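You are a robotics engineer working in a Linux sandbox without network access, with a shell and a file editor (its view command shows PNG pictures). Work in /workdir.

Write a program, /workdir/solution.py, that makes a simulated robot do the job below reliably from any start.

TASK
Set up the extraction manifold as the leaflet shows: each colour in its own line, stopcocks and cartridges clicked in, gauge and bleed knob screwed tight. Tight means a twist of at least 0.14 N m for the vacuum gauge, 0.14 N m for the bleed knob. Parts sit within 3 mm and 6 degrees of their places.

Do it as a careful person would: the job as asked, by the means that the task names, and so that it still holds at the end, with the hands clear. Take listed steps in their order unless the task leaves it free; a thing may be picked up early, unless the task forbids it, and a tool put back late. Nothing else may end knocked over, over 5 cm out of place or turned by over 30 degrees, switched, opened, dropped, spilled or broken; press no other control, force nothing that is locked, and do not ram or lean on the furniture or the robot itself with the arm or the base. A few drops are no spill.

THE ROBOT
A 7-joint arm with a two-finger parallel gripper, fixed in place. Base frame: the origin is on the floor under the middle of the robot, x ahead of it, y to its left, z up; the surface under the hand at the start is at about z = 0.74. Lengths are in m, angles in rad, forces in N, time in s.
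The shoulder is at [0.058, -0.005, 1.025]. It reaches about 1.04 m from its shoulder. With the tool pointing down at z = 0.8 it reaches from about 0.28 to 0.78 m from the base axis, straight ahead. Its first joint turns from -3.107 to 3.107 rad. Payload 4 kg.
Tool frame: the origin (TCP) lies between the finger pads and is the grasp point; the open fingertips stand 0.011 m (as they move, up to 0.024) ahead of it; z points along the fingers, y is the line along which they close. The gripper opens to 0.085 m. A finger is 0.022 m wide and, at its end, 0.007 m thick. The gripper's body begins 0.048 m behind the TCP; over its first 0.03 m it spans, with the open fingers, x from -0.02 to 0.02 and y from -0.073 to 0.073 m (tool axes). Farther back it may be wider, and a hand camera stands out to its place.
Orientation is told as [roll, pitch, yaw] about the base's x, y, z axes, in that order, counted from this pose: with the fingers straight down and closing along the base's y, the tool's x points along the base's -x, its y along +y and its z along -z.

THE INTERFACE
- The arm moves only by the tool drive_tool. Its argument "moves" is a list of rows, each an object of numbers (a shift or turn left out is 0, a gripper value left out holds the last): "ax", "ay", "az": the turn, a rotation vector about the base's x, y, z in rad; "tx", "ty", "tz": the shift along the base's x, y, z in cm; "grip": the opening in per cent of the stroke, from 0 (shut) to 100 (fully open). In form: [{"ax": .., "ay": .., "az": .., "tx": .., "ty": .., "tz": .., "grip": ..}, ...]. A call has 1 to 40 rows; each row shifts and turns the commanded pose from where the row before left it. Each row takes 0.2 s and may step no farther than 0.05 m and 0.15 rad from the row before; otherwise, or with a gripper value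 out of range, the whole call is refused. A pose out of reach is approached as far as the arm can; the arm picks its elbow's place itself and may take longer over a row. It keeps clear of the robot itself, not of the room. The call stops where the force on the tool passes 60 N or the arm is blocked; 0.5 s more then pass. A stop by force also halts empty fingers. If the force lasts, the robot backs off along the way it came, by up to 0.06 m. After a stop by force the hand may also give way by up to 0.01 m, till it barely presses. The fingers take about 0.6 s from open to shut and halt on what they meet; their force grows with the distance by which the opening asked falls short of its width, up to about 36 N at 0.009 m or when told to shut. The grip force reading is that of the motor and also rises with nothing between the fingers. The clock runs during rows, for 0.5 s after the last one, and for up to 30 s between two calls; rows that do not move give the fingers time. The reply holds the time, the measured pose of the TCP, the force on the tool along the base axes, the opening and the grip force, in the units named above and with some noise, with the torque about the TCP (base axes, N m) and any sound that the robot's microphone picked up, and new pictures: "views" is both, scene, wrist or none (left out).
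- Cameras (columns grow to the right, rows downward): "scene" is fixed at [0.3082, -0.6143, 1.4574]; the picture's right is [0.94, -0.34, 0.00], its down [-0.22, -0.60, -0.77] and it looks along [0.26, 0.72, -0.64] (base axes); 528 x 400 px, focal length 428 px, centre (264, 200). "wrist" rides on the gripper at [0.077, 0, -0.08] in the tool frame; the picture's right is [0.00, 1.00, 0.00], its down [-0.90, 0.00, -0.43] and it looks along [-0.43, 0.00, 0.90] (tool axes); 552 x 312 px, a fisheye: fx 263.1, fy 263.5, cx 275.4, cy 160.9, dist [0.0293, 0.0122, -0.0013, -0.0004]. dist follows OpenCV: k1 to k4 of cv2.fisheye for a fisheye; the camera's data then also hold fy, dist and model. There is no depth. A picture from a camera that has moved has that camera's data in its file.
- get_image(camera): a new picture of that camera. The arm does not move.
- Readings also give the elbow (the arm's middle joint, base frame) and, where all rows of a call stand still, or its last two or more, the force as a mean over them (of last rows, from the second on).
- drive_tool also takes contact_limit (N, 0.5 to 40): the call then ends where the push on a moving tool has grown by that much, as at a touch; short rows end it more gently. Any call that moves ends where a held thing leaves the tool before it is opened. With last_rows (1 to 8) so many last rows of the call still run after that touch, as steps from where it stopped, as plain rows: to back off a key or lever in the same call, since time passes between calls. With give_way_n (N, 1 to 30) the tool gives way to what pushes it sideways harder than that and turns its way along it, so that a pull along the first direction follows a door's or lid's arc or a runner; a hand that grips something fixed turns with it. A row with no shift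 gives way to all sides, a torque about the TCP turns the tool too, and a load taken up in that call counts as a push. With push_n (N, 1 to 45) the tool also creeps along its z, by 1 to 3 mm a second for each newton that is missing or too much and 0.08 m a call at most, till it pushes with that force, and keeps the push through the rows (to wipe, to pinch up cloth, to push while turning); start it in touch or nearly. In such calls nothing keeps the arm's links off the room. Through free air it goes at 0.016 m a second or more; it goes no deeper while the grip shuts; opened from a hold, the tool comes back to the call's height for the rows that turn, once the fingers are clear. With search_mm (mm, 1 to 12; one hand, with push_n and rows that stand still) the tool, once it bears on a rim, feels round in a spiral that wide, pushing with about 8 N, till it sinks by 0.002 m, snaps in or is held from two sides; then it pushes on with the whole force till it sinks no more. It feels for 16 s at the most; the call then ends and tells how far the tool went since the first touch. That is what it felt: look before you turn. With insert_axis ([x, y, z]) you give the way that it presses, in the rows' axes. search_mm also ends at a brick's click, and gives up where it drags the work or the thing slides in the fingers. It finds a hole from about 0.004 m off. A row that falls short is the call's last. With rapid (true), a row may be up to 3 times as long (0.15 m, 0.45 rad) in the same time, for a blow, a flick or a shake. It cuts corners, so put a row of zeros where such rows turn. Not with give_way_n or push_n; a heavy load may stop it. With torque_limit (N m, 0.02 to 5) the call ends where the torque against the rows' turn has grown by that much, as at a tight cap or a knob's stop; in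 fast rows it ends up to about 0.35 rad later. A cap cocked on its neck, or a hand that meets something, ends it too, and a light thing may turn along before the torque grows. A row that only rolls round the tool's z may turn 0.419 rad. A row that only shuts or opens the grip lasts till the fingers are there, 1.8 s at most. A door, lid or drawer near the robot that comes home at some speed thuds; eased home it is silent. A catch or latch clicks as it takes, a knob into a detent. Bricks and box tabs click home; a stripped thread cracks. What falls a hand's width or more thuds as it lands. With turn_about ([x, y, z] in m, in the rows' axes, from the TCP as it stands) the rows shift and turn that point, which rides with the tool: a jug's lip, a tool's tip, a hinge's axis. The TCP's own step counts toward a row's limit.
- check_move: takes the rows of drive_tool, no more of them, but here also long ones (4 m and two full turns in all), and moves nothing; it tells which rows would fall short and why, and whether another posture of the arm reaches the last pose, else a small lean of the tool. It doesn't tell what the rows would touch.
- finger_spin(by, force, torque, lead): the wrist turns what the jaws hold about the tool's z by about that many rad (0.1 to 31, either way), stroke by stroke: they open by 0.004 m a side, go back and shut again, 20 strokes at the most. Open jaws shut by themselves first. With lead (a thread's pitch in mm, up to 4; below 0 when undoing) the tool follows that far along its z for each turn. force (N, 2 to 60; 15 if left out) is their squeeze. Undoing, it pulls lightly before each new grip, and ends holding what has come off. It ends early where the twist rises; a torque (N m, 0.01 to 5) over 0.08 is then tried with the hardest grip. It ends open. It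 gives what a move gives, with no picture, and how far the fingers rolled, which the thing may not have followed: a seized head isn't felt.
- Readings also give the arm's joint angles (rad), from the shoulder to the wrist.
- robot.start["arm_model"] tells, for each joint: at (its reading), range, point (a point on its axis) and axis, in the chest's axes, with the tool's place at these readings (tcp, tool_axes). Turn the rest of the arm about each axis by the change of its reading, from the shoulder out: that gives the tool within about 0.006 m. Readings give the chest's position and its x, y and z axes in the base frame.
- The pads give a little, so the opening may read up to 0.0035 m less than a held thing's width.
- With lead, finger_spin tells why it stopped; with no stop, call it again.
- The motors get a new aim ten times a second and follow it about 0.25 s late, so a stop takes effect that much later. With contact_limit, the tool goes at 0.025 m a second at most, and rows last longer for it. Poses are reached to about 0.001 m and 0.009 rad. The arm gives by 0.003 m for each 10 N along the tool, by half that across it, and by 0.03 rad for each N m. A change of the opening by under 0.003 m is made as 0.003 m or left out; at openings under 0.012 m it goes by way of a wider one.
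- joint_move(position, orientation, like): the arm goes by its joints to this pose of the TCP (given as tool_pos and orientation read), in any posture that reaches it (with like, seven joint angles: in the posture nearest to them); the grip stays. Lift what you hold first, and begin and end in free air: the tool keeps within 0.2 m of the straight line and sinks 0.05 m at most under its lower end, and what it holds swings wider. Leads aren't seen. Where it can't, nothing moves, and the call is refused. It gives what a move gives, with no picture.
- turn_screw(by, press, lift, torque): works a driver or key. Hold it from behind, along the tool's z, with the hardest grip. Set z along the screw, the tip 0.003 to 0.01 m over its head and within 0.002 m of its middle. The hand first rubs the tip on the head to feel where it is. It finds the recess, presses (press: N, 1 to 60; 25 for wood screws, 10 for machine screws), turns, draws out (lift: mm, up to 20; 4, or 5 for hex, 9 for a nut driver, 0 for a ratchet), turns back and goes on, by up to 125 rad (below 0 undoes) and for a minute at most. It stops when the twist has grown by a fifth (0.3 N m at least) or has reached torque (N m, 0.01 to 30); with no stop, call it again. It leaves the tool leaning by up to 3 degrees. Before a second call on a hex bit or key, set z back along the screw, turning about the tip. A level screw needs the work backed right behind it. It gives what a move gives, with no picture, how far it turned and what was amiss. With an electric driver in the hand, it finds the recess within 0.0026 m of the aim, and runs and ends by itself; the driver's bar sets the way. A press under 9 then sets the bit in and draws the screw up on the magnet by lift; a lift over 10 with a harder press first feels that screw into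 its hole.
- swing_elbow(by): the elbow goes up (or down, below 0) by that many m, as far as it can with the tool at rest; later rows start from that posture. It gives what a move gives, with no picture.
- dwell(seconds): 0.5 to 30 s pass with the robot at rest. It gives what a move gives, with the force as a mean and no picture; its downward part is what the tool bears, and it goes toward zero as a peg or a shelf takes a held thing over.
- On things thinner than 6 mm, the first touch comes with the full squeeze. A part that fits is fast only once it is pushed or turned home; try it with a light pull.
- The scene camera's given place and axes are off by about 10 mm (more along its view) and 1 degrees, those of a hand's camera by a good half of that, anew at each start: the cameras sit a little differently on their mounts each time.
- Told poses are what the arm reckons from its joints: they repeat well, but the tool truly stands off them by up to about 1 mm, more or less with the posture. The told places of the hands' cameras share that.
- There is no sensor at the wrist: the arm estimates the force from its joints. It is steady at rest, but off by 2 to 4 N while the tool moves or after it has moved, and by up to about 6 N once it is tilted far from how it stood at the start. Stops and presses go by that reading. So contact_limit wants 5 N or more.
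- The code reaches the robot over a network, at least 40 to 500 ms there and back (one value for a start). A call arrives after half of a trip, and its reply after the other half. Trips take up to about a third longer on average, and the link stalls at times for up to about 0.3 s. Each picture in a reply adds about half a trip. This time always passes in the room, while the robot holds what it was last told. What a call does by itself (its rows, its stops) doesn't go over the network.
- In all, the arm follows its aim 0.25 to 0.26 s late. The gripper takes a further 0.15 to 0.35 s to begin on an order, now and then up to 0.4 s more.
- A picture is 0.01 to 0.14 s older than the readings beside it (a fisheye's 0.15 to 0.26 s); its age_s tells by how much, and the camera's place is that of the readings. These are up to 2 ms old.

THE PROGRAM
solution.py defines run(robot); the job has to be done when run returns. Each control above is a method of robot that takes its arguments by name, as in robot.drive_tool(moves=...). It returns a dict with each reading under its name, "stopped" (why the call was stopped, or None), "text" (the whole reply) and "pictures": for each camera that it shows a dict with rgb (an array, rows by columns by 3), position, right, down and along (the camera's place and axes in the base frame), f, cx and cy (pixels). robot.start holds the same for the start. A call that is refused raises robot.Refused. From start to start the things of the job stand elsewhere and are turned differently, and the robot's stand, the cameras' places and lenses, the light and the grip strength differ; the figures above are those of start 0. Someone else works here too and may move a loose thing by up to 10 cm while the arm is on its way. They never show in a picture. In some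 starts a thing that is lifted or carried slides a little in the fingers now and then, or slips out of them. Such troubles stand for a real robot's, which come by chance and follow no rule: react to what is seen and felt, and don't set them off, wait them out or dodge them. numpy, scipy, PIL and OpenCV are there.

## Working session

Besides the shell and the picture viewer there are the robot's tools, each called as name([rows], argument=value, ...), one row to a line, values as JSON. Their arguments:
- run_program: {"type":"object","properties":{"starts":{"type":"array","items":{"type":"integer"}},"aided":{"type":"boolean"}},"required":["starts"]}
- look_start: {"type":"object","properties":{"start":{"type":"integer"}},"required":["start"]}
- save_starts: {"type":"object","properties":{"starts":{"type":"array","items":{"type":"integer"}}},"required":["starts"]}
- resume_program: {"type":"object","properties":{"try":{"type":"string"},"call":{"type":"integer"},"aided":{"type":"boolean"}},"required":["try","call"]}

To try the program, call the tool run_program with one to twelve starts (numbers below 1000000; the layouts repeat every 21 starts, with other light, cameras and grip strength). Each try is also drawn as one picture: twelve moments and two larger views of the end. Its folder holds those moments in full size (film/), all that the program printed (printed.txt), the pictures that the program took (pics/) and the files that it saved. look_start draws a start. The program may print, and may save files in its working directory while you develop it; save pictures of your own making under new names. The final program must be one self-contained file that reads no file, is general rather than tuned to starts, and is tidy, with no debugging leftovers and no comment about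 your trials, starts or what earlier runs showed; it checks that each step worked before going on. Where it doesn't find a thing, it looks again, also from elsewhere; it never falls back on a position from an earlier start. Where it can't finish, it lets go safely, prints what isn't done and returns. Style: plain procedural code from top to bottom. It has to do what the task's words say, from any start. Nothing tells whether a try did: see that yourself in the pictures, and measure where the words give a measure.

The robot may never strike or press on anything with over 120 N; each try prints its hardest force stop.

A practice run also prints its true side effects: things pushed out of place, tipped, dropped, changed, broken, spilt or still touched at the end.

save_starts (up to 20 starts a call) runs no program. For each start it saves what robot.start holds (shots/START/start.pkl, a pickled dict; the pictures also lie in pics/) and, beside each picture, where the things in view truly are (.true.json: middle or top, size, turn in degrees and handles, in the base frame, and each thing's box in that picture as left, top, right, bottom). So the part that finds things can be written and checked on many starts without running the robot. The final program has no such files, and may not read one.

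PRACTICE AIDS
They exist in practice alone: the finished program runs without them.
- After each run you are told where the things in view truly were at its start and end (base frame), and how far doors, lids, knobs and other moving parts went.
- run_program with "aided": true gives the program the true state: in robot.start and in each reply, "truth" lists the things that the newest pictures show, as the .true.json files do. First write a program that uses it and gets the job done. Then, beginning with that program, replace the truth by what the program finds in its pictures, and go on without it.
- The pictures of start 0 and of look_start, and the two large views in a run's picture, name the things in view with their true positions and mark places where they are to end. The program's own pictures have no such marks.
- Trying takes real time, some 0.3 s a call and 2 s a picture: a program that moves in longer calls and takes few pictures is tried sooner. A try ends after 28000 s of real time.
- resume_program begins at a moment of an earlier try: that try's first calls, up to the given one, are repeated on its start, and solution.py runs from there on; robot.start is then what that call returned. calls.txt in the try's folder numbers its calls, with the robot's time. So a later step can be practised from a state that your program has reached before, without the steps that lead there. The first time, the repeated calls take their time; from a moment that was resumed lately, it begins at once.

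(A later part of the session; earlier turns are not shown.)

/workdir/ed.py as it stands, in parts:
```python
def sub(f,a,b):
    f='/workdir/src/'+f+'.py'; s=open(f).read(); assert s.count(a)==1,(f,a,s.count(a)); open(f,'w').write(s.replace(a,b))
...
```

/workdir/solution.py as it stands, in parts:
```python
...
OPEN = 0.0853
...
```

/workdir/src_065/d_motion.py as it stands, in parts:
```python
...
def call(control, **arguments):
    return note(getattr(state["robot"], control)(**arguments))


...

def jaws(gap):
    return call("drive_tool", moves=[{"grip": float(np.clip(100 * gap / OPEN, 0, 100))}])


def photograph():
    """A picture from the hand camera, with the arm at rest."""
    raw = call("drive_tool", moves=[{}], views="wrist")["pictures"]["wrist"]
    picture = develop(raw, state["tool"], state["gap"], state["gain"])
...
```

```bash
cd /workdir && python3 lg.py 065_start3027 690 760 | cut -c1-220 | head -60; echo; sed -n 718,728p runs/065_start3027/calls.txt | cut -c1-260
```

```text
690 grasp cup0 gap 0.0484 force 17.500 off [-0.27  0.08  3.25]
691 STOP stopped in row 3: the held thing left the tool; the commanded pose is now the measured one [1.8, -1.9, -0.7]
691 TROUBLE ('cup', 0) it slipped out of the fingers
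701 confirm #193 cup0 0.51 d 3.0,3.5,0.2 r 0.5,-0.2,-2.2 T:-0.7,0.0,0.2 tilt64
708 seek #194 cup0 0.41 d 3.8,5.5,10.5 r 23.8,-10.0,-0.2 at 0.569 0.117 0.754 -112 lying T:-0.1,-0.2,0.2 tilt64
715 confirm #195 cup0 0.57 d -0.8,-2.2,-10.3 r -23.1,10.2,-2.1 T:-0.9,-0.0,0.2 tilt64
715 confirm #196 cup0 0.47 d -0.2,-0.0,-0.1 r -0.2,0.1,0.3 T:-0.9,-0.1,0.2 tilt64
715 grip ('cup', 0) (514, True)
720 recheck #197 cup0 0.57 d 0.1,0.3,0.1 r 0.0,-0.0,0.0 T:-0.8,0.2,0.3 tilt64
724 STOP stopped in row 1: the held thing left the tool; the commanded pose is now the measured one [1.9, -1.6, 0.4]
725 grasp cup0 gap 0.0409 force 36.700 off [0.18 2.35 7.4 ]
726 LOW 24 [0.   0.   0.08]
737 confirm #198 cup0 0.56 d -2.3,-6.8,-0.1 r 0.3,0.2,0.6 T:-0.5,0.6,0.4 tilt64
737 confirm #199 cup0 0.64 d -0.1,0.1,-0.1 r 0.3,0.2,-0.2 T:-0.5,0.7,0.4 tilt64
737 grip ('cup', 0) (0, False)
742 recheck #200 cup0 0.36 d -0.0,-0.3,-0.1 r 0.0,0.0,-0.0 T:-0.5,0.4,0.3 tilt64
746 grasp cup0 gap 0.0288 force 22.200 off [-0.12  0.49  0.19]
747 LOW 32 [ 0.  0. -0.]
750 recheck #201 lid 0.83 d 0.1,-0.9,-0.1 r 0.0,-0.0,-0.0 T:-0.9,-0.2,0.4 -0.2deg
750 hold #202 cup0 0.64 d -0.9,0.1,-1.1 r 0.2,0.1,0.0 T:-1.0,0.5,0.1
752 recheck #203 lid 0.78 d -0.0,0.2,-0.0 r 0.0,0.0,-0.0 T:-0.9,-0.1,0.5 -0.2deg
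752 hold #204 cup0 0.62 d -0.7,0.0,-0.8 r -0.0,0.2,0.0 T:-1.1,0.6,0.1 tilt1
754 seat cup0 left 0.5 F [1.4, -2.2, 1.6] touch
760 recheck #205 lid 0.90 d -0.1,0.4,0.1 r -0.0,0.0,0.0 T:-1.0,0.3,0.6 -0.2deg
760 sits #206 cup0 0.54 d 1.6,-0.8,-1.1 r 0.0,0.1,-0.0 T:-0.8,0.6,-1.1 tilt1
760 STEP cup1

718 2129.0 s joint_move
719 2130.2 s drive_tool
720 2131.1 s drive_tool
721 2132.2 s drive_tool
722 2133.2 s drive_tool
723 2135.2 s drive_tool
724 2137.8 s drive_tool
725 2139.2 s drive_tool
726 2140.8 s drive_tool
727 2147.4 s drive_tool
728 2148.6 s drive_tool
```

```bash
cd /workdir && cat > e1.py <<'EOF'
from ed import *
sub("d_motion.py", '''def jaws(gap):
    return call("drive_tool", moves=[{"grip": float(np.clip(100 * gap / OPEN, 0, 100))}])
''', '''def jaws(gap):
    """Drives the fingers to this opening. A part that rolls between them ends the call before they are there."""
    for _ in range(3):
        reply = call("drive_tool", moves=[{"grip": float(np.clip(100 * gap / OPEN, 0, 100))}])
        if "left the tool" not in (reply["stopped"] or ""):
            break
''')
EOF
cat ed.py; grep -n "= jaws\|(jaws" src/*.py; python3 e1.py && python3 build.py final && wc -l solution.py && awk 'length>120 {print FILENAME": "FNR": "length}' solution.py; python3 -m pyflakes solution.py 2>&1 | head; cat build.py
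```

```text
def sub(f,a,b):
    f='/workdir/src/'+f+'.py'; s=open(f).read(); assert s.count(a)==1,(f,a,s.count(a)); open(f,'w').write(s.replace(a,b))
def cut(f,a,b,new):
    """replace from the text a up to (not including) the text b"""
    f='/workdir/src/'+f+'.py'; s=open(f).read(); i=s.index(a); j=s.index(b,i+1) if b else len(s); open(f,'w').write(s[:i]+new+s[j:])
python3.13: No module named pyflakes
import sys,glob
final='final' in sys.argv
out=''
for f in sorted(glob.glob('/workdir/src/*.py')):
    if final and 'debug' in f: continue
    out+=''.join(l for l in open(f) if not(final and '#DBG' in l))
open('/workdir/solution.py','w').write(out); compile(out,'s','exec'); print(len(out.split('\n')),'lines')Traceback (most recent call last):
  File "/workdir/e1.py", line 2, in <module>
    sub("d_motion.py", '''def jaws(gap):
    ~~~^^^^^^^^^^^^^^^^^^^^^^^^^^^^^^^^^
        return call("drive_tool", moves=[{"grip": float(np.clip(100 * gap / OPEN, 0, 100))}])
        ^^^^^^^^^^^^^^^^^^^^^^^^^^^^^^^^^^^^^^^^^^^^^^^^^^^^^^^^^^^^^^^^^^^^^^^^^^^^^^^^^^^^^
    ...<5 lines>...
                break
                ^^^^^
    ''')
    ^^^^
  File "/workdir/ed.py", line 2, in sub
    f='/workdir/src/'+f+'.py'; s=open(f).read(); assert s.count(a)==1,(f,a,s.count(a)); open(f,'w').write(s.replace(a,b))
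                                 ~~~~^^^
FileNotFoundError: [Errno 2] No such file or directory: '/workdir/src/d_motion.py.py'
```

```bash
cd /workdir && cat src/e_things.py
```

```text
# ---------------------------------------------------------------- knowing where things are

SEEN = 0.26     # the share of its edges that a thing shows at least

# The flat tops on which a small part may rest: half length, half width and height.
TOPS = {("holder",): (0.089, 0.044, 0.018), ("rack",): (0.089, 0.044, 0.034), ("lid",): (0.112, 0.048, 0.0184)}


def family(name):
    """A thing and all that stands in or on it."""
    return [name] + [kin for part, host in state["on"].items() if host == name for kin in family(part)]


def figure(name):
    """The shape of a thing's family, in the thing's own frame."""
    back = inverse(state["things"][name])
    return joined([placed(shape_of(*kin), back @ state["things"][kin]) for kin in family(name)])


def shift(name, T):
    """Notes a thing's new pose. Its family goes along."""
    change = T @ inverse(state["things"][name])
    for kin in family(name):
        state["things"][kin] = change @ state["things"][kin]


def floor_under(kind, T):
    """The height of the table, or of the flat top that bears a small part at T."""
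    for top in TOPS.keys() & state["things"].keys() if kind in HEIGHT else ():
        x, y, z = apply(inverse(state["things"][top]), middle_of(kind, T))
        if abs(x) < TOPS[top][0] and abs(y) < TOPS[top][1] and z > TOPS[top][2]:
            return state["things"][top][2, 3] + TOPS[top][2]
    return TABLE


def confirmed(name, pictures, least=SEEN):
    """Whether the pictures show the thing near its known pose, which is then corrected."""
    kind, T = name[0], state["things"][name]
    fallen, floor = name in state["fallen"], floor_under(kind, T)
    T, share = recognise(kind, shape_of(*name), T, pictures, others(name), fallen, floor)
    trace_fit("confirm", name, T, share, pictures)  #DBG
    if share > least:
        shift(name, T)
    return share > least


def overview(between=False):
    """Pictures of all the table, from a grid of places over it or from between these."""
    rows, columns = (np.arange(between / 2, count + 0.1) for count in (2, 3))
    return [overhead(0.40 + 0.17 * row, state["end"] - 0.17 - 0.23 * column)
            for column in columns for row in rows[::(-1) ** int(column)]]


def seek(name, pictures, low, high, rejected=()):
    """Takes the likeliest place in an area for the thing's, and gives the share of its edges that show there.

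    A small part is also sought on the holder and, if it has fallen, on the other flat tops.
    """
    kind, things, fallen = name[0], state["things"], name in state["fallen"]
    shape, blockers = figure(name) if name in things else shape_of(*name), others(*family(name)) + list(rejected)
    plan = plan_of(pictures, np.maximum(low, state["area"][0]), np.minimum(high, state["area"][1]), blockers)
    tried = guesses(plan, shape, rests_of(kind, fallen, TABLE))
    for top in [top for top in list(TOPS)[:3 if fallen else 1] if top in things and kind in HEIGHT]:
        middle, floor = things[top][:2, 3], things[top][2, 3] + TOPS[top][2]
        plan = plan_of(pictures, middle - 0.12, middle + 0.12, others(name, top) + list(rejected))
        tried += [(score, T) for score, T in guesses(plan, shape, rests_of(kind, fallen, floor))
                  if floor_under(kind, T) == floor]
    if name in things and not (rejected and kind in HEIGHT):
        tried.append((tried[0][0], things[name]))
    T, _ = likeliest(kind, shape, tried, pictures, blockers)
    if T is None:
        raise Stuck(f"the {called(name)} can't be seen")
    T, share = recognise(kind, shape, T, pictures, blockers, fallen, floor_under(kind, T))
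    trace_fit("seek", name, T, share, pictures)  #DBG
    if name in things:
        shift(name, T)
    things[name] = T
    return share


def as_shown(name, picture, point):
    """A thing's pose, corrected a little about a point by one picture, and which of its edge points were met."""
    spreads = (0.0005, 0.0005, 0.0004, 0, 0, 0.002)
    return fit(shape_of(*name), state["things"][name], [picture], spreads, pose(*point), others(name))


def recheck(name, picture, point):
    """Takes over where a picture shows a thing, if it does so clearly. Gives which edge points were met."""
    T, met = as_shown(name, picture, point)
    if len(met) > 50: trace_fit("recheck", name, T, share_of(met), [picture])  #DBG
    if len(met) > 50 and share_of(met) > 0.38:
        shift(name, raised(T, state["things"][name][2, 3] - T[2, 3]))
    return met


def close_looks(name):
    """Two pictures of a thing's known place, from different sides."""
    point = middle_of(name[0], state["things"][name])
    if name[0] in HEIGHT:
        return [look_at(point, 0.17, yaw, 0.1) for yaw in (2.3, -2.3)]
    across = yaw_of(state["things"][name]) - np.arctan2(point[1], point[0])
    return [look_at(point, 0.23, across + side, 0) for side in (np.pi / 2, -np.pi / 2)]


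def in_sight(name, least=SEEN):
    """Whether close looks show a thing near its known pose, which is then corrected."""
    pictures = close_looks(name)
    return confirmed(name, pictures[1:], least) and confirmed(name, pictures, least)


def locate(name):
    """Makes sure of a thing's pose.

    If it is gone, it is sought (with what it stands in) nearby and then all over the table,
    leaving out what was mistaken for it.
    """
    if in_sight(name, 0.55 if name in state["fallen"] else SEEN):
        return
    base = name
    while base in state["on"]:
        base = state["on"][base]
    known = state["things"][base]
    x, y, _ = middle_of(base[0], known)
    pictures = [look_at(np.array([x, y, TABLE]), 0.36, yaw, 0.3) for yaw in (-1.9, np.pi, 1.9)]
    seek(base, pictures, (x - 0.2, y - 0.2), (x + 0.2, y + 0.2))
    if in_sight(name):
        return
    for between, tries in ((False, 2), (True, 4), (False, 8)):
        shift(base, known)
        pictures, rejected = overview(between), []
        for _ in range(tries):
            seek(base, pictures, *state["area"], rejected)
            if in_sight(name):
                return
            x, y, z = middle_of(base[0], state["things"][base])
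            rejected.append(solids([cylinder(0.02, z - 0.02, z + 0.02, PLAIN, x, y)]))
        state["fallen"].add(base)
    shift(base, known)
    raise Lost(f"the {called(name)} can't be found")


def explore():
    """Finds the table's ends and gives pictures of all of it. A shelf stands beyond its left end."""
    pictures = []
    for y in (-0.1, 0.1, 0.3, 0.5):
        pictures.append(overhead(0.45, y))
        end = state["end"] = table_edge(pictures, (0.36, -0.3), (0.6, 0.8), 1, 1)
        if end is not None:
            break
    else:
        raise Stuck("the table's end can't be seen")
    state["room"].append(box(0, 1.2, end + 0.02, end + 0.5, 0, 2, PLAIN))
    pictures = overview()
    front = table_edge(pictures, (0.1, -0.3), (0.5, 0.2), 0, -1)
    if front is None:
        raise Stuck("the table's front can't be seen")
    state["room"].append(box(front + 0.68, front + 1, -1, 1, 0, 2, PLAIN))
    state["area"] = np.array([[front + 0.025, end - 1.1], [front + 0.66, end - 0.02]])
    trace("table", front, end)  #DBG
    return pictures


def calibrate(pictures, close):
    """Learns from pictures of the lid how the camera sits on its mount. Gives the share of its edges that were met."""
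    lid = state["things"]["lid",]
    views = close + best_views(pictures, lid[:3, 3], max(7 - len(close), 4))
    state["mount"], share = calibrated(views, shape_of("lid"), lid, state["mount"])
    for picture in pictures + close:
        picture["pose"] = picture["told"] @ state["mount"]
    trace("mount", unscrew(state["mount"]) * 1000, share)  #DBG
    return share


def sort_rack():
    """Tells which colour stands in which place of the rack."""
    name, things = ("full rack",), state["things"]
    locate(name)
    pictures = close_looks(name)
    confirmed(name, pictures)
    rack = things["rack",] = things.pop(name)
    for kind, row in ROWS.items():
        places = [rack @ pose(x, row, 0.004) for x in SLOTS]
        shares = np.array([[share_of(settle(kind, shape_of(kind, line), T, pictures, [])[1]) for T in places]
                           for line in range(4)])
        order = max(itertools.permutations(range(4)), key=lambda order: shares[range(4), order].sum())
        trace(kind, order, np.round(shares, 2).tolist())  #DBG
        for line, slot in enumerate(order):
            things[kind, line], state["on"][kind, line] = places[slot], ("rack",)


def survey():
    """Calibrates the camera and finds all things."""
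    large = [("lid",), ("carrier",), ("chamber",), ("leaflet",), ("apparatus",), ("full rack",), ("holder",)]
    far = [(0.33, 1.7, 0.2), (0.33, -1.7, 0.2)]
    near = [(0.18, yaw, 0) for yaw in (-0.55, -2.3)] + [(0.18, np.pi, 0.6)] + [(0.18, yaw, 0) for yaw in (2.3, 0.55)]
    pictures = explore()
    for _ in range(3):
        state["things"], close = {}, []
        seek(("lid",), pictures, *state["area"])
        for looks in (far, near):
            calibrate(pictures, close)
            for name in large:
                seek(name, pictures, *state["area"])
            close += [look_at(middle_of("lid", state["things"]["lid",]), *look) for look in looks]
        if calibrate(pictures, close) > 0.5:
            break
        state["mount"] = np.eye(4)
        pictures = overview()
    else:
        raise Stuck("the camera can't be calibrated")
    for name in large:
        confirmed(name, pictures)
    small = [name for kind in ("stopcock", "gauge", "bleed knob", "cup") for name in STEPS if name[0] == kind]
    for name in [name for name in small if seek(name, pictures, *state["area"]) < 0.4]:
        locate(name)
    sort_rack()
    plan = plan_of(pictures, *state["area"], others())
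    marks = np.maximum(evidence(plan, TABLE, TINTED, 0.003), evidence(plan, TABLE, DARK, 0.003))
    state["litter"] = plan["grid"][marks > 0.75]
```

```bash
cd /workdir && sed -i 's/"d_motion.py"/"d_motion"/' e1.py && python3 e1.py && python3 build.py final && awk 'length>120 {print FILENAME": "FNR": "length}' solution.py; grep -n "trace\|DBG\|sys\." solution.py | head; sed -n 1,40p solution.py
```

```text
1917 lines
579:        unlike = all(np.trace(other[:3, :3].T @ T[:3, :3]) < 2.5 or abs(other[2, 3] - T[2, 3]) > 0.005
"""Sets up the extraction manifold as its leaflet shows.

Every thing is described by a few cylinders and boxes. The same description serves to find
it in the hand camera's pictures (by fitting its edges) and to keep the hand clear of it.
Poses are 4 x 4 matrices; a part's origin is the middle of its foot, its z points up.
"""
import collections
import functools
import heapq
import itertools

import cv2
import numpy as np
from numpy.linalg import inv as inverse
from scipy.spatial.transform import Rotation

TABLE = 0.74
UP = np.array([0.0, 0.0, 1.0])

# What a surface looks like. Where two meet, the earlier one tells what edge to look for.
RED, YELLOW, GREEN, BLUE, BRASS, TINTED, DARK, BRIGHT, PALE, PLAIN, GLASS = range(11)
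COLOURS = ("red", "yellow", "green", "blue")
HUES = ((0, 24), (46, 24), (130, 55), (220, 40), (42, 30))  # middle and half width, degrees
LINES = (-0.072, -0.032, 0.032, 0.072)              # along the chamber, in the colours' order
STUDS = {"bleed knob": (0.1603, -0.036), "gauge": (0.1603, 0.032)}
SLOTS = (-0.069, -0.023, 0.023, 0.069)              # along the rack and the holder
ROWS = {"tube": 0.024, "cartridge": -0.024}         # across the rack
HEIGHT = {"tube": 0.080, "cartridge": 0.070, "stopcock": 0.035, "cup": 0.048, "gauge": 0.028, "bleed knob": 0.025}

# How wide a part is where it is held, how far over its foot the fingertips stand, what it goes into,
# how far over that thing's foot it comes to rest by its own weight, and how deep it has entered by then.
Part = collections.namedtuple("Part", "width level host height depth")
PARTS = {"carrier": Part(0.018, 0.066, "chamber", 0.011, 0.097),
         "tube": Part(0.0158, 0.064, "carrier", 0.006, 0.037),
         "lid": Part(0.022, 0.023, "chamber", 0.101, 0.007),
         "bleed knob": Part(0.0266, 0.012, "chamber", 0.0897, 0.001),
         "gauge": Part(0.0392, 0.013, "chamber", 0.085, 0.0055),
         "stopcock": Part(0.0117, 0.0265, "lid", 0.022, 0.005),
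         "cartridge": Part(0.0158, 0.051, "lid", 0.048, 0.008),
         "cup": Part(0.0281, 0.028, "lid", 0.104, 0.014)}
```

run_program(starts=[5000,5001,5002,5003,5004,5005,5006,5007,5008,5009,5010,5011])

```text
start 5000: the program ran to its end; ended at 2121 s after 807 calls; force stops 0; side effects: none; picture: runs/066_start5000/film.png
truly, at the start (base frame, m): glass vacuum chamber middle [0.637, 0.107, 0.794], turned -90.0 degrees; tube carrier middle [0.449, 0.374, 0.783], turned -165.0 degrees; chamber lid middle [0.437, 0.128, 0.76], turned -177.0 degrees; collection tube middle [0.677, 0.361, 0.784], turned -102.0 degrees; sample cup middle [0.432, -0.022, 0.764], turned 119.0 degrees; collection tube middle [0.696, 0.451, 0.784], turned -102.0 degrees; sample cup middle [0.485, -0.269, 0.764], turned -14.0 degrees; collection tube middle [0.668, 0.316, 0.784], turned -102.0 degrees; sample cup middle [0.711, -0.34, 0.764], turned -29.0 degrees; collection tube middle [0.686, 0.406, 0.784], turned -102.0 degrees; sample cup middle [0.542, -0.362, 0.764], turned -110.0 degrees; stopcock middle [0.597, -0.09, 0.746], turned -176.0 degrees; sorbent cartridge middle [0.621, 0.325, 0.779], turned -102.0 degrees; stopcock middle [0.5, -0.214, 0.746], turned 149.0 degrees; sorbent cartridge middle [0.63, 0.371, 0.779], turned -102.0 degrees; stopcock middle [0.713, -0.243, 0.746], turned -35.0 degrees
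truly, at the end (base frame, m): glass vacuum chamber middle [0.637, 0.107, 0.794], turned -91.0 degrees; tube carrier middle [0.628, 0.138, 0.794], turned -90.0 degrees; chamber lid middle [0.628, 0.137, 0.861], turned -91.0 degrees; sample cup middle [0.627, 0.065, 0.969], turned -152.0 degrees; sample cup middle [0.627, 0.106, 0.969], turned 31.0 degrees; sample cup middle [0.629, 0.21, 0.969], turned 31.0 degrees; sample cup middle [0.627, 0.17, 0.969], turned 10.0 degrees; stopcock middle [0.625, 0.209, 0.879], turned -90.0 degrees; sorbent cartridge middle [0.629, 0.21, 0.924], turned -120.0 degrees; stopcock middle [0.625, 0.169, 0.879], turned -91.0 degrees; sorbent cartridge middle [0.628, 0.169, 0.924], turned -74.0 degrees; stopcock middle [0.624, 0.105, 0.879], turned -91.0 degrees; sorbent cartridge middle [0.628, 0.106, 0.924], turned -178.0 degrees; stopcock middle [0.624, 0.065, 0.879], turned -91.0 degrees; sorbent cartridge middle [0.627, 0.065, 0.924], turned -66.0 degrees; vacuum gauge middle [0.658, -0.022, 0.836], turned -18.0 degrees
The manifold is set up.

start 5001: the program ran to its end; ended at 2200 s after 815 calls; force stops 0; side effects: none; picture: runs/066_start5001/film.png
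truly, at the start (base frame, m): glass vacuum chamber middle [0.66, 0.138, 0.794], turned 81.0 degrees; tube carrier middle [0.45, 0.391, 0.783], turned -143.0 degrees; chamber lid middle [0.445, 0.195, 0.76], turned 9.0 degrees; collection tube middle [0.663, 0.405, 0.784], turned -118.0 degrees; sample cup middle [0.418, -0.25, 0.764], turned 25.0 degrees; collection tube middle [0.705, 0.487, 0.784], turned -118.0 degrees; sample cup middle [0.536, 0.041, 0.764], turned 56.0 degrees; collection tube middle [0.641, 0.364, 0.784], turned -118.0 degrees; sample cup middle [0.722, -0.242, 0.764], turned -118.0 degrees; collection tube middle [0.684, 0.446, 0.784], turned -118.0 degrees; sample cup middle [0.405, 0.087, 0.764], turned 61.0 degrees; stopcock middle [0.541, -0.156, 0.746], turned -150.0 degrees; sorbent cartridge middle [0.599, 0.387, 0.779], turned -118.0 degrees; stopcock middle [0.745, -0.149, 0.746], turned -25.0 degrees; sorbent cartridge middle [0.62, 0.427, 0.779], turned -118.0 degrees; stopcock middle [0.562, -0.206, 0.746], turned 145.0 degrees
truly, at the end (base frame, m): glass vacuum chamber middle [0.635, 0.126, 0.794], turned 89.0 degrees; tube carrier middle [0.642, 0.093, 0.794], turned 89.0 degrees; chamber lid middle [0.644, 0.094, 0.861], turned 89.0 degrees; sample cup middle [0.642, 0.126, 0.969], turned 69.0 degrees; sample cup middle [0.643, 0.062, 0.969], turned 0.0 degrees; sample cup middle [0.642, 0.023, 0.969], turned -120.0 degrees; sample cup middle [0.644, 0.166, 0.969], turned 120.0 degrees; stopcock middle [0.646, 0.022, 0.879], turned 89.0 degrees; sorbent cartridge middle [0.642, 0.022, 0.924], turned -149.0 degrees; stopcock middle [0.647, 0.062, 0.879], turned 88.0 degrees; sorbent cartridge middle [0.643, 0.062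, 0.924], turned -75.0 degrees; stopcock middle [0.648, 0.126, 0.879], turned 90.0 degrees; sorbent cartridge middle [0.643, 0.126, 0.924], turned -167.0 degrees; sorbent cartridge middle [0.645, 0.166, 0.924], turned -92.0 degrees; vacuum gauge middle [0.615, 0.255, 0.836], turned 138.0 degrees; bleed knob middle [0.683, 0.253, 0.835], turned -9.0 degrees
The manifold is set up.

start 5002: the program ran to its end; ended at 2223 s after 828 calls; force stops 0; side effects: none; picture: runs/066_start5002/film.png
truly, at the start (base frame, m): glass vacuum chamber middle [0.656, 0.146, 0.794], turned -82.0 degrees; tube carrier middle [0.422, 0.275, 0.783], turned -179.0 degrees; chamber lid middle [0.437, 0.12, 0.76], turned 157.0 degrees; collection tube middle [0.57, 0.419, 0.784], turned -88.0 degrees; sample cup middle [0.731, -0.202, 0.764], turned -35.0 degrees; collection tube middle [0.566, 0.511, 0.784], turned -88.0 degrees; sample cup middle [0.456, -0.039, 0.764], turned 49.0 degrees; collection tube middle [0.571, 0.373, 0.784], turned -88.0 degrees; sample cup middle [0.544, -0.065, 0.764], turned -40.0 degrees; collection tube middle [0.568, 0.465, 0.784], turned -88.0 degrees; sample cup middle [0.544, -0.166, 0.764], turned -130.0 degrees; stopcock middle [0.625, -0.281, 0.746], turned 29.0 degrees; sorbent cartridge middle [0.523, 0.371, 0.779], turned -88.0 degrees; stopcock middle [0.501, -0.109, 0.746], turned 26.0 degrees; sorbent cartridge middle [0.522, 0.417, 0.779], turned -88.0 degrees; stopcock middle [0.56, -0.316, 0.746], turned -143.0 degrees
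truly, at the end (base frame, m): glass vacuum chamber middle [0.656, 0.146, 0.794], turned -82.0 degrees; tube carrier middle [0.643, 0.177, 0.794], turned -81.0 degrees; chamber lid middle [0.642, 0.176, 0.861], turned -82.0 degrees; sample cup middle [0.631, 0.248, 0.969], turned 4.0 degrees; sample cup middle [0.652, 0.105, 0.969], turned 132.0 degrees; sample cup middle [0.636, 0.208, 0.969], turned 73.0 degrees; sample cup middle [0.647, 0.145, 0.969], turned -106.0 degrees; stopcock middle [0.628, 0.247, 0.879], turned -82.0 degrees; sorbent cartridge middle [0.631, 0.247, 0.924], turned -125.0 degrees; stopcock middle [0.633, 0.207, 0.879], turned -82.0 degrees; sorbent cartridge middle [0.637, 0.208, 0.924], turned -80.0 degrees; stopcock middle [0.643, 0.144, 0.879], turned -81.0 degrees; sorbent cartridge middle [0.646, 0.144, 0.924], turned -10.0 degrees; stopcock middle [0.649, 0.104, 0.879], turned -81.0 degrees; sorbent cartridge middle [0.652, 0.105, 0.924], turned 173.0 degrees; vacuum gauge middle [0.698, 0.022, 0.836], turned -14.0 degrees
The manifold is set up.

start 5003: the program ran to its end; ended at 2433 s after 882 calls; force stops 0; side effects: none; picture: runs/066_start5003/film.png
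truly, at the start (base frame, m): glass vacuum chamber middle [0.609, 0.083, 0.794], turned 85.0 degrees; tube carrier middle [0.426, 0.342, 0.783], turned 135.0 degrees; chamber lid middle [0.35, 0.096, 0.76], turned -103.0 degrees; collection tube middle [0.694, 0.357, 0.784], turned -77.0 degrees; sample cup middle [0.487, -0.114, 0.764], turned -179.0 degrees; collection tube middle [0.674, 0.447, 0.784], turned -77.0 degrees; sample cup middle [0.646, -0.375, 0.764], turned 21.0 degrees; collection tube middle [0.704, 0.312, 0.784], turned -77.0 degrees; sample cup middle [0.687, -0.248, 0.754], turned -65.0 degrees; collection tube middle [0.684, 0.402, 0.784], turned -77.0 degrees; sample cup middle [0.488, -0.274, 0.764], turned 106.0 degrees; stopcock middle [0.461, -0.189, 0.746], turned -66.0 degrees; sorbent cartridge middle [0.657, 0.302, 0.779], turned -77.0 degrees; stopcock middle [0.421, -0.084, 0.75], turned 85.0 degrees; sorbent cartridge middle [0.647, 0.347, 0.779], turned -77.0 degrees; stopcock middle [0.379, -0.076, 0.75], turned 124.0 degrees
truly, at the end (base frame, m): glass vacuum chamber middle [0.609, 0.083, 0.794], turned 85.0 degrees; tube carrier middle [0.615, 0.051, 0.794], turned 85.0 degrees; chamber lid middle [0.616, 0.051, 0.861], turned 85.0 degrees; collection tube middle [0.609, -0.021, 0.797], turned 174.0 degrees; sample cup middle [0.613, 0.019, 0.969], turned 116.0 degrees; sample cup middle [0.609, -0.022, 0.969], turned 75.0 degrees; sample cup middle [0.622, 0.123, 0.969], turned -135.0 degrees; sample cup middle [0.619, 0.082, 0.969], turned 145.0 degrees; stopcock middle [0.613, -0.022, 0.879], turned 85.0 degrees; sorbent cartridge middle [0.61, -0.021, 0.924], turned -142.0 degrees; stopcock middle [0.616, 0.018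, 0.879], turned 84.0 degrees; sorbent cartridge middle [0.613, 0.019, 0.924], turned -82.0 degrees; stopcock middle [0.622, 0.082, 0.879], turned 85.0 degrees; sorbent cartridge middle [0.619, 0.082, 0.924], turned -81.0 degrees; stopcock middle [0.626, 0.122, 0.879], turned 84.0 degrees; sorbent cartridge middle [0.622, 0.122, 0.924], turned -35.0 degrees
The manifold is set up.

start 5004: the program ran to its end; ended at 2355 s after 947 calls; force stops 0; side effects: none; picture: runs/066_start5004/film.png
truly, at the start (base frame, m): glass vacuum chamber middle [0.727, 0.208, 0.794], turned -10.0 degrees; tube carrier middle [0.393, 0.429, 0.783], turned 15.0 degrees; chamber lid middle [0.497, 0.212, 0.76], turned -89.0 degrees; collection tube middle [0.655, 0.408, 0.784], turned -113.0 degrees; sample cup middle [0.505, -0.063, 0.764], turned -179.0 degrees; collection tube middle [0.691, 0.493, 0.784], turned -113.0 degrees; sample cup middle [0.464, -0.131, 0.764], turned 134.0 degrees; collection tube middle [0.637, 0.366, 0.784], turned -113.0 degrees; sample cup middle [0.439, -0.272, 0.764], turned -144.0 degrees; collection tube middle [0.673, 0.45, 0.784], turned -113.0 degrees; sample cup middle [0.64, -0.322, 0.764], turned 133.0 degrees; stopcock middle [0.358, 0.12, 0.746], turned -125.0 degrees; sorbent cartridge middle [0.593, 0.385, 0.779], turned -113.0 degrees; stopcock middle [0.596, -0.312, 0.746], turned -28.0 degrees; sorbent cartridge middle [0.611, 0.427, 0.779], turned -113.0 degrees; stopcock middle [0.652, 0.029, 0.746], turned 139.0 degrees
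truly, at the end (base frame, m): glass vacuum chamber middle [0.573, 0.202, 0.794], turned -12.0 degrees; tube carrier middle [0.539, 0.2, 0.794], turned -11.0 degrees; chamber lid middle [0.539, 0.2, 0.861], turned -12.0 degrees; sample cup middle [0.571, 0.194, 0.969], turned -146.0 degrees; sample cup middle [0.61, 0.186, 0.969], turned 138.0 degrees; sample cup middle [0.509, 0.208, 0.969], turned -126.0 degrees; sample cup middle [0.469, 0.215, 0.969], turned -133.0 degrees; stopcock middle [0.468, 0.212, 0.879], turned -12.0 degrees; sorbent cartridge middle [0.469, 0.215, 0.924], turned -117.0 degrees; stopcock middle [0.507, 0.203, 0.879], turned -12.0 degrees; sorbent cartridge middle [0.508, 0.207, 0.924], turned -145.0 degrees; stopcock middle [0.57, 0.19, 0.879], turned -11.0 degrees; sorbent cartridge middle [0.571, 0.194, 0.924], turned -117.0 degrees; stopcock middle [0.609, 0.182, 0.879], turned -11.0 degrees; sorbent cartridge middle [0.61, 0.186, 0.924], turned -161.0 degrees; vacuum gauge middle [0.703, 0.198, 0.836], turned 13.0 degrees
The manifold is set up.

start 5005: the program ran to its end; ended at 2170 s after 753 calls; force stops 0; side effects: none; picture: runs/066_start5005/film.png
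truly, at the start (base frame, m): glass vacuum chamber middle [0.597, 0.188, 0.794], turned 82.0 degrees; tube carrier middle [0.399, 0.443, 0.783], turned 7.0 degrees; chamber lid middle [0.45, 0.21, 0.76], turned -90.0 degrees; collection tube middle [0.607, 0.437, 0.784], turned -116.0 degrees; sample cup middle [0.326, -0.047, 0.764], turned 17.0 degrees; collection tube middle [0.648, 0.52, 0.784], turned -116.0 degrees; sample cup middle [0.486, -0.18, 0.764], turned -123.0 degrees; collection tube middle [0.587, 0.396, 0.784], turned -116.0 degrees; sample cup middle [0.514, -0.054, 0.764], turned 66.0 degrees; collection tube middle [0.628, 0.478, 0.784], turned -116.0 degrees; sample cup middle [0.675, -0.081, 0.764], turned 108.0 degrees; stopcock middle [0.549, -0.006, 0.746], turned -133.0 degrees; sorbent cartridge middle [0.544, 0.417, 0.779], turned -116.0 degrees; stopcock middle [0.471, -0.103, 0.746], turned 47.0 degrees; sorbent cartridge middle [0.564, 0.458, 0.779], turned -116.0 degrees; stopcock middle [0.396, 0.052, 0.746], turned 27.0 degrees
truly, at the end (base frame, m): glass vacuum chamber middle [0.606, 0.173, 0.794], turned 89.0 degrees; tube carrier middle [0.615, 0.141, 0.794], turned 89.0 degrees; chamber lid middle [0.616, 0.141, 0.861], turned 89.0 degrees; sample cup middle [0.615, 0.069, 0.969], turned 46.0 degrees; collection tube middle [0.615, 0.109, 0.797], turned -91.0 degrees; sample cup middle [0.617, 0.214, 0.969], turned -19.0 degrees; collection tube middle [0.615, 0.172, 0.797], turned -61.0 degrees; sample cup middle [0.616, 0.174, 0.969], turned 81.0 degrees; collection tube middle [0.616, 0.212, 0.797], turned -76.0 degrees; sample cup middle [0.616, 0.109, 0.969], turned -103.0 degrees; stopcock middle [0.618, 0.069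, 0.879], turned 89.0 degrees; sorbent cartridge middle [0.615, 0.069, 0.924], turned -151.0 degrees; stopcock middle [0.619, 0.109, 0.879], turned 90.0 degrees; sorbent cartridge middle [0.616, 0.109, 0.924], turned -92.0 degrees; stopcock middle [0.62, 0.173, 0.879], turned 90.0 degrees; sorbent cartridge middle [0.616, 0.173, 0.924], turned -150.0 degrees
The manifold is set up.

start 5006: the program ran to its end; ended at 2078 s after 831 calls; force stops 0; side effects: none; picture: runs/066_start5006/film.png
truly, at the start (base frame, m): glass vacuum chamber middle [0.644, 0.093, 0.794], turned -91.0 degrees; tube carrier middle [0.474, 0.397, 0.783], turned 142.0 degrees; chamber lid middle [0.421, 0.158, 0.76], turned 45.0 degrees; collection tube middle [0.704, 0.342, 0.784], turned -94.0 degrees; sample cup middle [0.612, -0.379, 0.764], turned -128.0 degrees; collection tube middle [0.711, 0.434, 0.784], turned -94.0 degrees; sample cup middle [0.713, -0.371, 0.764], turned 43.0 degrees; collection tube middle [0.7, 0.296, 0.784], turned -94.0 degrees; sample cup middle [0.509, -0.019, 0.764], turned 16.0 degrees; collection tube middle [0.708, 0.388, 0.784], turned -94.0 degrees; sample cup middle [0.401, -0.221, 0.764], turned 78.0 degrees; stopcock middle [0.655, -0.317, 0.746], turned 64.0 degrees; sorbent cartridge middle [0.653, 0.3, 0.779], turned -94.0 degrees; sorbent cartridge middle [0.656, 0.346, 0.779], turned -94.0 degrees; stopcock middle [0.674, -0.107, 0.746], turned -151.0 degrees; sorbent cartridge middle [0.663, 0.437, 0.779], turned -94.0 degrees
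truly, at the end (base frame, m): glass vacuum chamber middle [0.641, 0.104, 0.794], turned -92.0 degrees; tube carrier middle [0.635, 0.137, 0.794], turned -92.0 degrees; chamber lid middle [0.633, 0.136, 0.861], turned -93.0 degrees; sample cup middle [0.635, 0.167, 0.969], turned -101.0 degrees; sample cup middle [0.636, 0.208, 0.969], turned 116.0 degrees; sample cup middle [0.632, 0.104, 0.969], turned 163.0 degrees; sample cup middle [0.631, 0.064, 0.969], turned -164.0 degrees; stopcock middle [0.633, 0.208, 0.879], turned -92.0 degrees; sorbent cartridge middle [0.636, 0.208, 0.924], turned -153.0 degrees; stopcock middle [0.631, 0.168, 0.879], turned -92.0 degrees; sorbent cartridge middle [0.635, 0.167, 0.924], turned -79.0 degrees; stopcock middle [0.629, 0.104, 0.879], turned -92.0 degrees; sorbent cartridge middle [0.632, 0.104, 0.924], turned -136.0 degrees; stopcock middle [0.627, 0.064, 0.879], turned -92.0 degrees; sorbent cartridge middle [0.631, 0.064, 0.924], turned -62.0 degrees; vacuum gauge middle [0.659, -0.025, 0.836], turned -71.0 degrees
The manifold is set up.

start 5007: the program ran to its end; ended at 2538 s after 832 calls; force stops 0; side effects: none; picture: runs/066_start5007/film.png
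truly, at the start (base frame, m): glass vacuum chamber middle [0.6, 0.111, 0.794], turned -86.0 degrees; tube carrier middle [0.461, 0.4, 0.783], turned 119.0 degrees; chamber lid middle [0.363, 0.16, 0.76], turned 83.0 degrees; collection tube middle [0.7, 0.367, 0.784], turned -74.0 degrees; sample cup middle [0.472, 0.211, 0.764], turned -10.0 degrees; collection tube middle [0.675, 0.456, 0.784], turned -74.0 degrees; sample cup middle [0.466, 0.029, 0.764], turned 34.0 degrees; collection tube middle [0.712, 0.323, 0.784], turned -74.0 degrees; sample cup middle [0.654, -0.189, 0.764], turned -175.0 degrees; collection tube middle [0.687, 0.412, 0.784], turned -74.0 degrees; sample cup middle [0.415, -0.15, 0.764], turned -173.0 degrees; stopcock middle [0.416, -0.067, 0.746], turned 155.0 degrees; sorbent cartridge middle [0.666, 0.31, 0.779], turned -74.0 degrees; stopcock middle [0.486, -0.052, 0.746], turned 76.0 degrees; sorbent cartridge middle [0.654, 0.354, 0.779], turned -74.0 degrees; stopcock middle [0.656, -0.259, 0.746], turned 91.0 degrees
truly, at the end (base frame, m): glass vacuum chamber middle [0.6, 0.111, 0.794], turned -86.0 degrees; tube carrier middle [0.589, 0.141, 0.794], turned -86.0 degrees; chamber lid middle [0.59, 0.143, 0.861], turned -86.0 degrees; sample cup middle [0.587, 0.175, 0.969], turned 157.0 degrees; sample cup middle [0.594, 0.071, 0.969], turned -100.0 degrees; sample cup middle [0.585, 0.214, 0.969], turned -112.0 degrees; sample cup middle [0.592, 0.111, 0.969], turned -124.0 degrees; stopcock middle [0.581, 0.214, 0.879], turned -86.0 degrees; sorbent cartridge middle [0.585, 0.215, 0.924], turned -129.0 degrees; stopcock middle [0.584, 0.174, 0.879], turned -86.0 degrees; sorbent cartridge middle [0.588, 0.175, 0.924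], turned -69.0 degrees; stopcock middle [0.589, 0.111, 0.879], turned -86.0 degrees; sorbent cartridge middle [0.592, 0.111, 0.924], turned -55.0 degrees; stopcock middle [0.591, 0.071, 0.879], turned -86.0 degrees; sorbent cartridge middle [0.595, 0.071, 0.924], turned -41.0 degrees; vacuum gauge middle [0.632, -0.016, 0.836], turned 151.0 degrees
The manifold is set up.

start 5008: the program ran to its end; ended at 2430 s after 862 calls; force stops 0; side effects: none; picture: runs/066_start5008/film.png
truly, at the start (base frame, m): glass vacuum chamber middle [0.578, 0.138, 0.794], turned -91.0 degrees; tube carrier middle [0.463, 0.468, 0.783], turned 60.0 degrees; chamber lid middle [0.449, 0.225, 0.76], turned -91.0 degrees; collection tube middle [0.674, 0.409, 0.784], turned -88.0 degrees; sample cup middle [0.475, -0.239, 0.764], turned 13.0 degrees; collection tube middle [0.671, 0.501, 0.784], turned -88.0 degrees; sample cup middle [0.617, -0.011, 0.754], turned -180.0 degrees; collection tube middle [0.675, 0.363, 0.784], turned -88.0 degrees; sample cup middle [0.471, -0.173, 0.764], turned -90.0 degrees; collection tube middle [0.672, 0.455, 0.784], turned -88.0 degrees; sample cup middle [0.504, -0.087, 0.764], turned 128.0 degrees; stopcock middle [0.341, 0.078, 0.746], turned -148.0 degrees; sorbent cartridge middle [0.627, 0.362, 0.779], turned -88.0 degrees; stopcock middle [0.495, -0.315, 0.746], turned -149.0 degrees; sorbent cartridge middle [0.626, 0.408, 0.779], turned -88.0 degrees; stopcock middle [0.672, 0.063, 0.746], turned 101.0 degrees
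truly, at the end (base frame, m): glass vacuum chamber middle [0.568, 0.122, 0.794], turned -101.0 degrees; tube carrier middle [0.566, 0.153, 0.794], turned -101.0 degrees; chamber lid middle [0.567, 0.155, 0.861], turned -101.0 degrees; sample cup middle [0.562, 0.124, 0.969], turned 62.0 degrees; sample cup middle [0.554, 0.085, 0.969], turned -99.0 degrees; sample cup middle [0.574, 0.186, 0.969], turned 4.0 degrees; sample cup middle [0.582, 0.226, 0.969], turned -124.0 degrees; stopcock middle [0.578, 0.226, 0.879], turned -102.0 degrees; sorbent cartridge middle [0.581, 0.225, 0.924], turned -131.0 degrees; stopcock middle [0.57, 0.187, 0.879], turned -101.0 degrees; sorbent cartridge middle [0.573, 0.186, 0.924], turned -87.0 degrees; stopcock middle [0.557, 0.124, 0.879], turned -100.0 degrees; sorbent cartridge middle [0.561, 0.123, 0.924], turned -147.0 degrees; stopcock middle [0.549, 0.085, 0.879], turned -102.0 degrees; sorbent cartridge middle [0.553, 0.084, 0.924], turned -88.0 degrees; vacuum gauge middle [0.566, -0.009, 0.836], turned 15.0 degrees
The manifold is set up.

start 5009: the program ran to its end; ended at 2172 s after 848 calls; force stops 0; side effects: none; picture: runs/066_start5009/film.png
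truly, at the start (base frame, m): glass vacuum chamber middle [0.589, 0.079, 0.794], turned -90.0 degrees; tube carrier middle [0.417, 0.364, 0.783], turned 75.0 degrees; chamber lid middle [0.372, 0.105, 0.76], turned -105.0 degrees; collection tube middle [0.624, 0.339, 0.784], turned -65.0 degrees; sample cup middle [0.37, -0.197, 0.764], turned 39.0 degrees; collection tube middle [0.585, 0.422, 0.784], turned -65.0 degrees; sample cup middle [0.499, -0.091, 0.764], turned 172.0 degrees; collection tube middle [0.644, 0.297, 0.784], turned -65.0 degrees; sample cup middle [0.665, -0.226, 0.764], turned 60.0 degrees; collection tube middle [0.605, 0.38, 0.784], turned -65.0 degrees; sample cup middle [0.621, -0.093, 0.764], turned -156.0 degrees; stopcock middle [0.5, 0.08, 0.746], turned 102.0 degrees; sorbent cartridge middle [0.601, 0.277, 0.779], turned -65.0 degrees; stopcock middle [0.677, -0.042, 0.746], turned -154.0 degrees; sorbent cartridge middle [0.581, 0.318, 0.779], turned -65.0 degrees; stopcock middle [0.448, -0.197, 0.746], turned 77.0 degrees
truly, at the end (base frame, m): glass vacuum chamber middle [0.565, 0.076, 0.794], turned -97.0 degrees; tube carrier middle [0.558, 0.107, 0.794], turned -97.0 degrees; chamber lid middle [0.561, 0.109, 0.861], turned -97.0 degrees; sample cup middle [0.559, 0.078, 0.969], turned 77.0 degrees; sample cup middle [0.569, 0.181, 0.969], turned -60.0 degrees; sample cup middle [0.565, 0.142, 0.969], turned -173.0 degrees; sample cup middle [0.552, 0.037, 0.969], turned -28.0 degrees; stopcock middle [0.566, 0.181, 0.879], turned -96.0 degrees; sorbent cartridge middle [0.569, 0.181, 0.924], turned -128.0 degrees; stopcock middle [0.561, 0.141, 0.879], turned -97.0 degrees; sorbent cartridge middle [0.565, 0.141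, 0.924], turned -83.0 degrees; stopcock middle [0.553, 0.078, 0.879], turned -97.0 degrees; sorbent cartridge middle [0.558, 0.078, 0.924], turned -130.0 degrees; stopcock middle [0.549, 0.038, 0.879], turned -97.0 degrees; sorbent cartridge middle [0.552, 0.038, 0.924], turned -39.0 degrees; vacuum gauge middle [0.572, -0.054, 0.836], turned 100.0 degrees
The manifold is set up.

start 5010: the program ran to its end; ended at 2278 s after 887 calls; force stops 0; side effects: none; picture: runs/066_start5010/film.png
truly, at the start (base frame, m): glass vacuum chamber middle [0.571, 0.087, 0.794], turned -87.0 degrees; tube carrier middle [0.388, 0.322, 0.783], turned -175.0 degrees; chamber lid middle [0.394, 0.138, 0.76], turned -106.0 degrees; collection tube middle [0.645, 0.336, 0.784], turned -84.0 degrees; sample cup middle [0.406, -0.2, 0.764], turned 138.0 degrees; collection tube middle [0.636, 0.428, 0.784], turned -84.0 degrees; sample cup middle [0.69, -0.212, 0.764], turned 96.0 degrees; collection tube middle [0.65, 0.291, 0.784], turned -84.0 degrees; sample cup middle [0.632, -0.33, 0.764], turned -104.0 degrees; collection tube middle [0.641, 0.382, 0.784], turned -84.0 degrees; sample cup middle [0.383, -0.312, 0.764], turned 156.0 degrees; stopcock middle [0.523, -0.257, 0.746], turned -150.0 degrees; sorbent cartridge middle [0.602, 0.286, 0.779], turned -84.0 degrees; stopcock middle [0.694, -0.089, 0.746], turned 36.0 degrees; sorbent cartridge middle [0.597, 0.332, 0.779], turned -84.0 degrees; stopcock middle [0.484, -0.268, 0.746], turned 55.0 degrees
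truly, at the end (base frame, m): glass vacuum chamber middle [0.571, 0.086, 0.794], turned -87.0 degrees; tube carrier middle [0.561, 0.116, 0.794], turned -87.0 degrees; chamber lid middle [0.561, 0.117, 0.861], turned -87.0 degrees; sample cup middle [0.565, 0.044, 0.969], turned 95.0 degrees; sample cup middle [0.558, 0.188, 0.969], turned -140.0 degrees; sample cup middle [0.559, 0.149, 0.969], turned 18.0 degrees; collection tube middle [0.565, 0.045, 0.797], turned -26.0 degrees; sample cup middle [0.563, 0.085, 0.969], turned -156.0 degrees; stopcock middle [0.553, 0.189, 0.879], turned -87.0 degrees; sorbent cartridge middle [0.557, 0.189, 0.924], turned -117.0 degrees; stopcock middle [0.555, 0.149, 0.879], turned -88.0 degrees; sorbent cartridge middle [0.559, 0.149, 0.924], turned -72.0 degrees; stopcock middle [0.559, 0.085, 0.879], turned -87.0 degrees; sorbent cartridge middle [0.562, 0.085, 0.924], turned -133.0 degrees; stopcock middle [0.561, 0.045, 0.879], turned -86.0 degrees; sorbent cartridge middle [0.565, 0.045, 0.924], turned -42.0 degrees
The manifold is set up.

start 5011: the program ran to its end; ended at 2300 s after 866 calls; force stops 0; side effects: none; picture: runs/066_start5011/film.png
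truly, at the start (base frame, m): glass vacuum chamber middle [0.589, 0.128, 0.794], turned -90.0 degrees; tube carrier middle [0.432, 0.437, 0.783], turned 145.0 degrees; chamber lid middle [0.447, 0.206, 0.76], turned -94.0 degrees; collection tube middle [0.642, 0.389, 0.784], turned -109.0 degrees; sample cup middle [0.441, -0.068, 0.764], turned 150.0 degrees; collection tube middle [0.671, 0.477, 0.784], turned -109.0 degrees; sample cup middle [0.684, -0.007, 0.764], turned -76.0 degrees; collection tube middle [0.627, 0.346, 0.784], turned -109.0 degrees; sample cup middle [0.56, -0.303, 0.764], turned -55.0 degrees; collection tube middle [0.656, 0.433, 0.784], turned -109.0 degrees; sample cup middle [0.499, -0.136, 0.764], turned 171.0 degrees; stopcock middle [0.707, -0.124, 0.746], turned 88.0 degrees; sorbent cartridge middle [0.581, 0.361, 0.779], turned -109.0 degrees; stopcock middle [0.694, 0.061, 0.746], turned 34.0 degrees; sorbent cartridge middle [0.596, 0.405, 0.779], turned -109.0 degrees; stopcock middle [0.484, 0.023, 0.746], turned 5.0 degrees
truly, at the end (base frame, m): glass vacuum chamber middle [0.568, 0.139, 0.794], turned -92.0 degrees; tube carrier middle [0.562, 0.17, 0.794], turned -92.0 degrees; chamber lid middle [0.56, 0.17, 0.861], turned -92.0 degrees; sample cup middle [0.558, 0.098, 0.969], turned -122.0 degrees; sample cup middle [0.561, 0.202, 0.969], turned 72.0 degrees; sample cup middle [0.561, 0.139, 0.969], turned -11.0 degrees; sample cup middle [0.563, 0.242, 0.969], turned -146.0 degrees; stopcock middle [0.559, 0.242, 0.879], turned -92.0 degrees; sorbent cartridge middle [0.563, 0.242, 0.924], turned -107.0 degrees; stopcock middle [0.558, 0.202, 0.879], turned -92.0 degrees; sorbent cartridge middle [0.561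, 0.202, 0.924], turned -81.0 degrees; stopcock middle [0.556, 0.138, 0.879], turned -92.0 degrees; sorbent cartridge middle [0.56, 0.138, 0.924], turned -133.0 degrees; stopcock middle [0.554, 0.098, 0.879], turned -92.0 degrees; sorbent cartridge middle [0.558, 0.098, 0.924], turned -88.0 degrees; vacuum gauge middle [0.587, 0.01, 0.836], turned -122.0 degrees
The manifold is set up.
```

```bash
cd /workdir; ls runs/066_start5000 runs/066_start5000/film; cat mont.py | head -20; for s in 5000 5001 5002 5003 5004 5005 5006 5007 5008 5009 5010 5011; do echo $s $(cat runs/066_start$s/printed.txt | tr '\n' ' '); done
```

```text
runs/066_start5000:
calls.txt
film
film.png
pics
printed.txt
solution.py

runs/066_start5000/film:
00_0s.png
01_37s.png
02_123s.png
03_207s.png
04_305s.png
05_450s.png
06_685s.png
07_1008s.png
08_1266s.png
09_1481s.png
10_1828s.png
11_2121s.png
import sys,cv2,numpy as np,glob
def mont(files,out,cols=3,scale=1,rot=False):
    ims=[]
    for f in files:
        im=cv2.imread(f)
        if rot: im=im[::-1,::-1].copy()
        if scale!=1: im=cv2.resize(im,None,fx=scale,fy=scale,interpolation=cv2.INTER_CUBIC)
        cv2.putText(im,f.split('/')[-1][:-4],(3,14),0,0.45,(255,0,255),1); ims.append(im)
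    h=max(i.shape[0] for i in ims); w=max(i.shape[1] for i in ims)
    ims=[cv2.copyMakeBorder(i,0,h-i.shape[0],0,w-i.shape[1],0) for i in ims]
    while len(ims)%cols: ims.append(np.zeros_like(ims[0]))
    cv2.imwrite(out,np.vstack([np.hstack(ims[i:i+cols]) for i in range(0,len(ims),cols)]))
if __name__=='__main__':
    mont(sys.argv[4:],'v/m.png',int(sys.argv[1]),float(sys.argv[2]),sys.argv[3]=='r')
5000 The manifold is set up.
5001 The manifold is set up.
5002 The manifold is set up.
5003 The manifold is set up.
5004 The manifold is set up.
5005 The manifold is set up.
5006 The manifold is set up.
5007 The manifold is set up.
5008 The manifold is set up.
5009 The manifold is set up.
5010 The manifold is set up.
5011 The manifold is set up.
```

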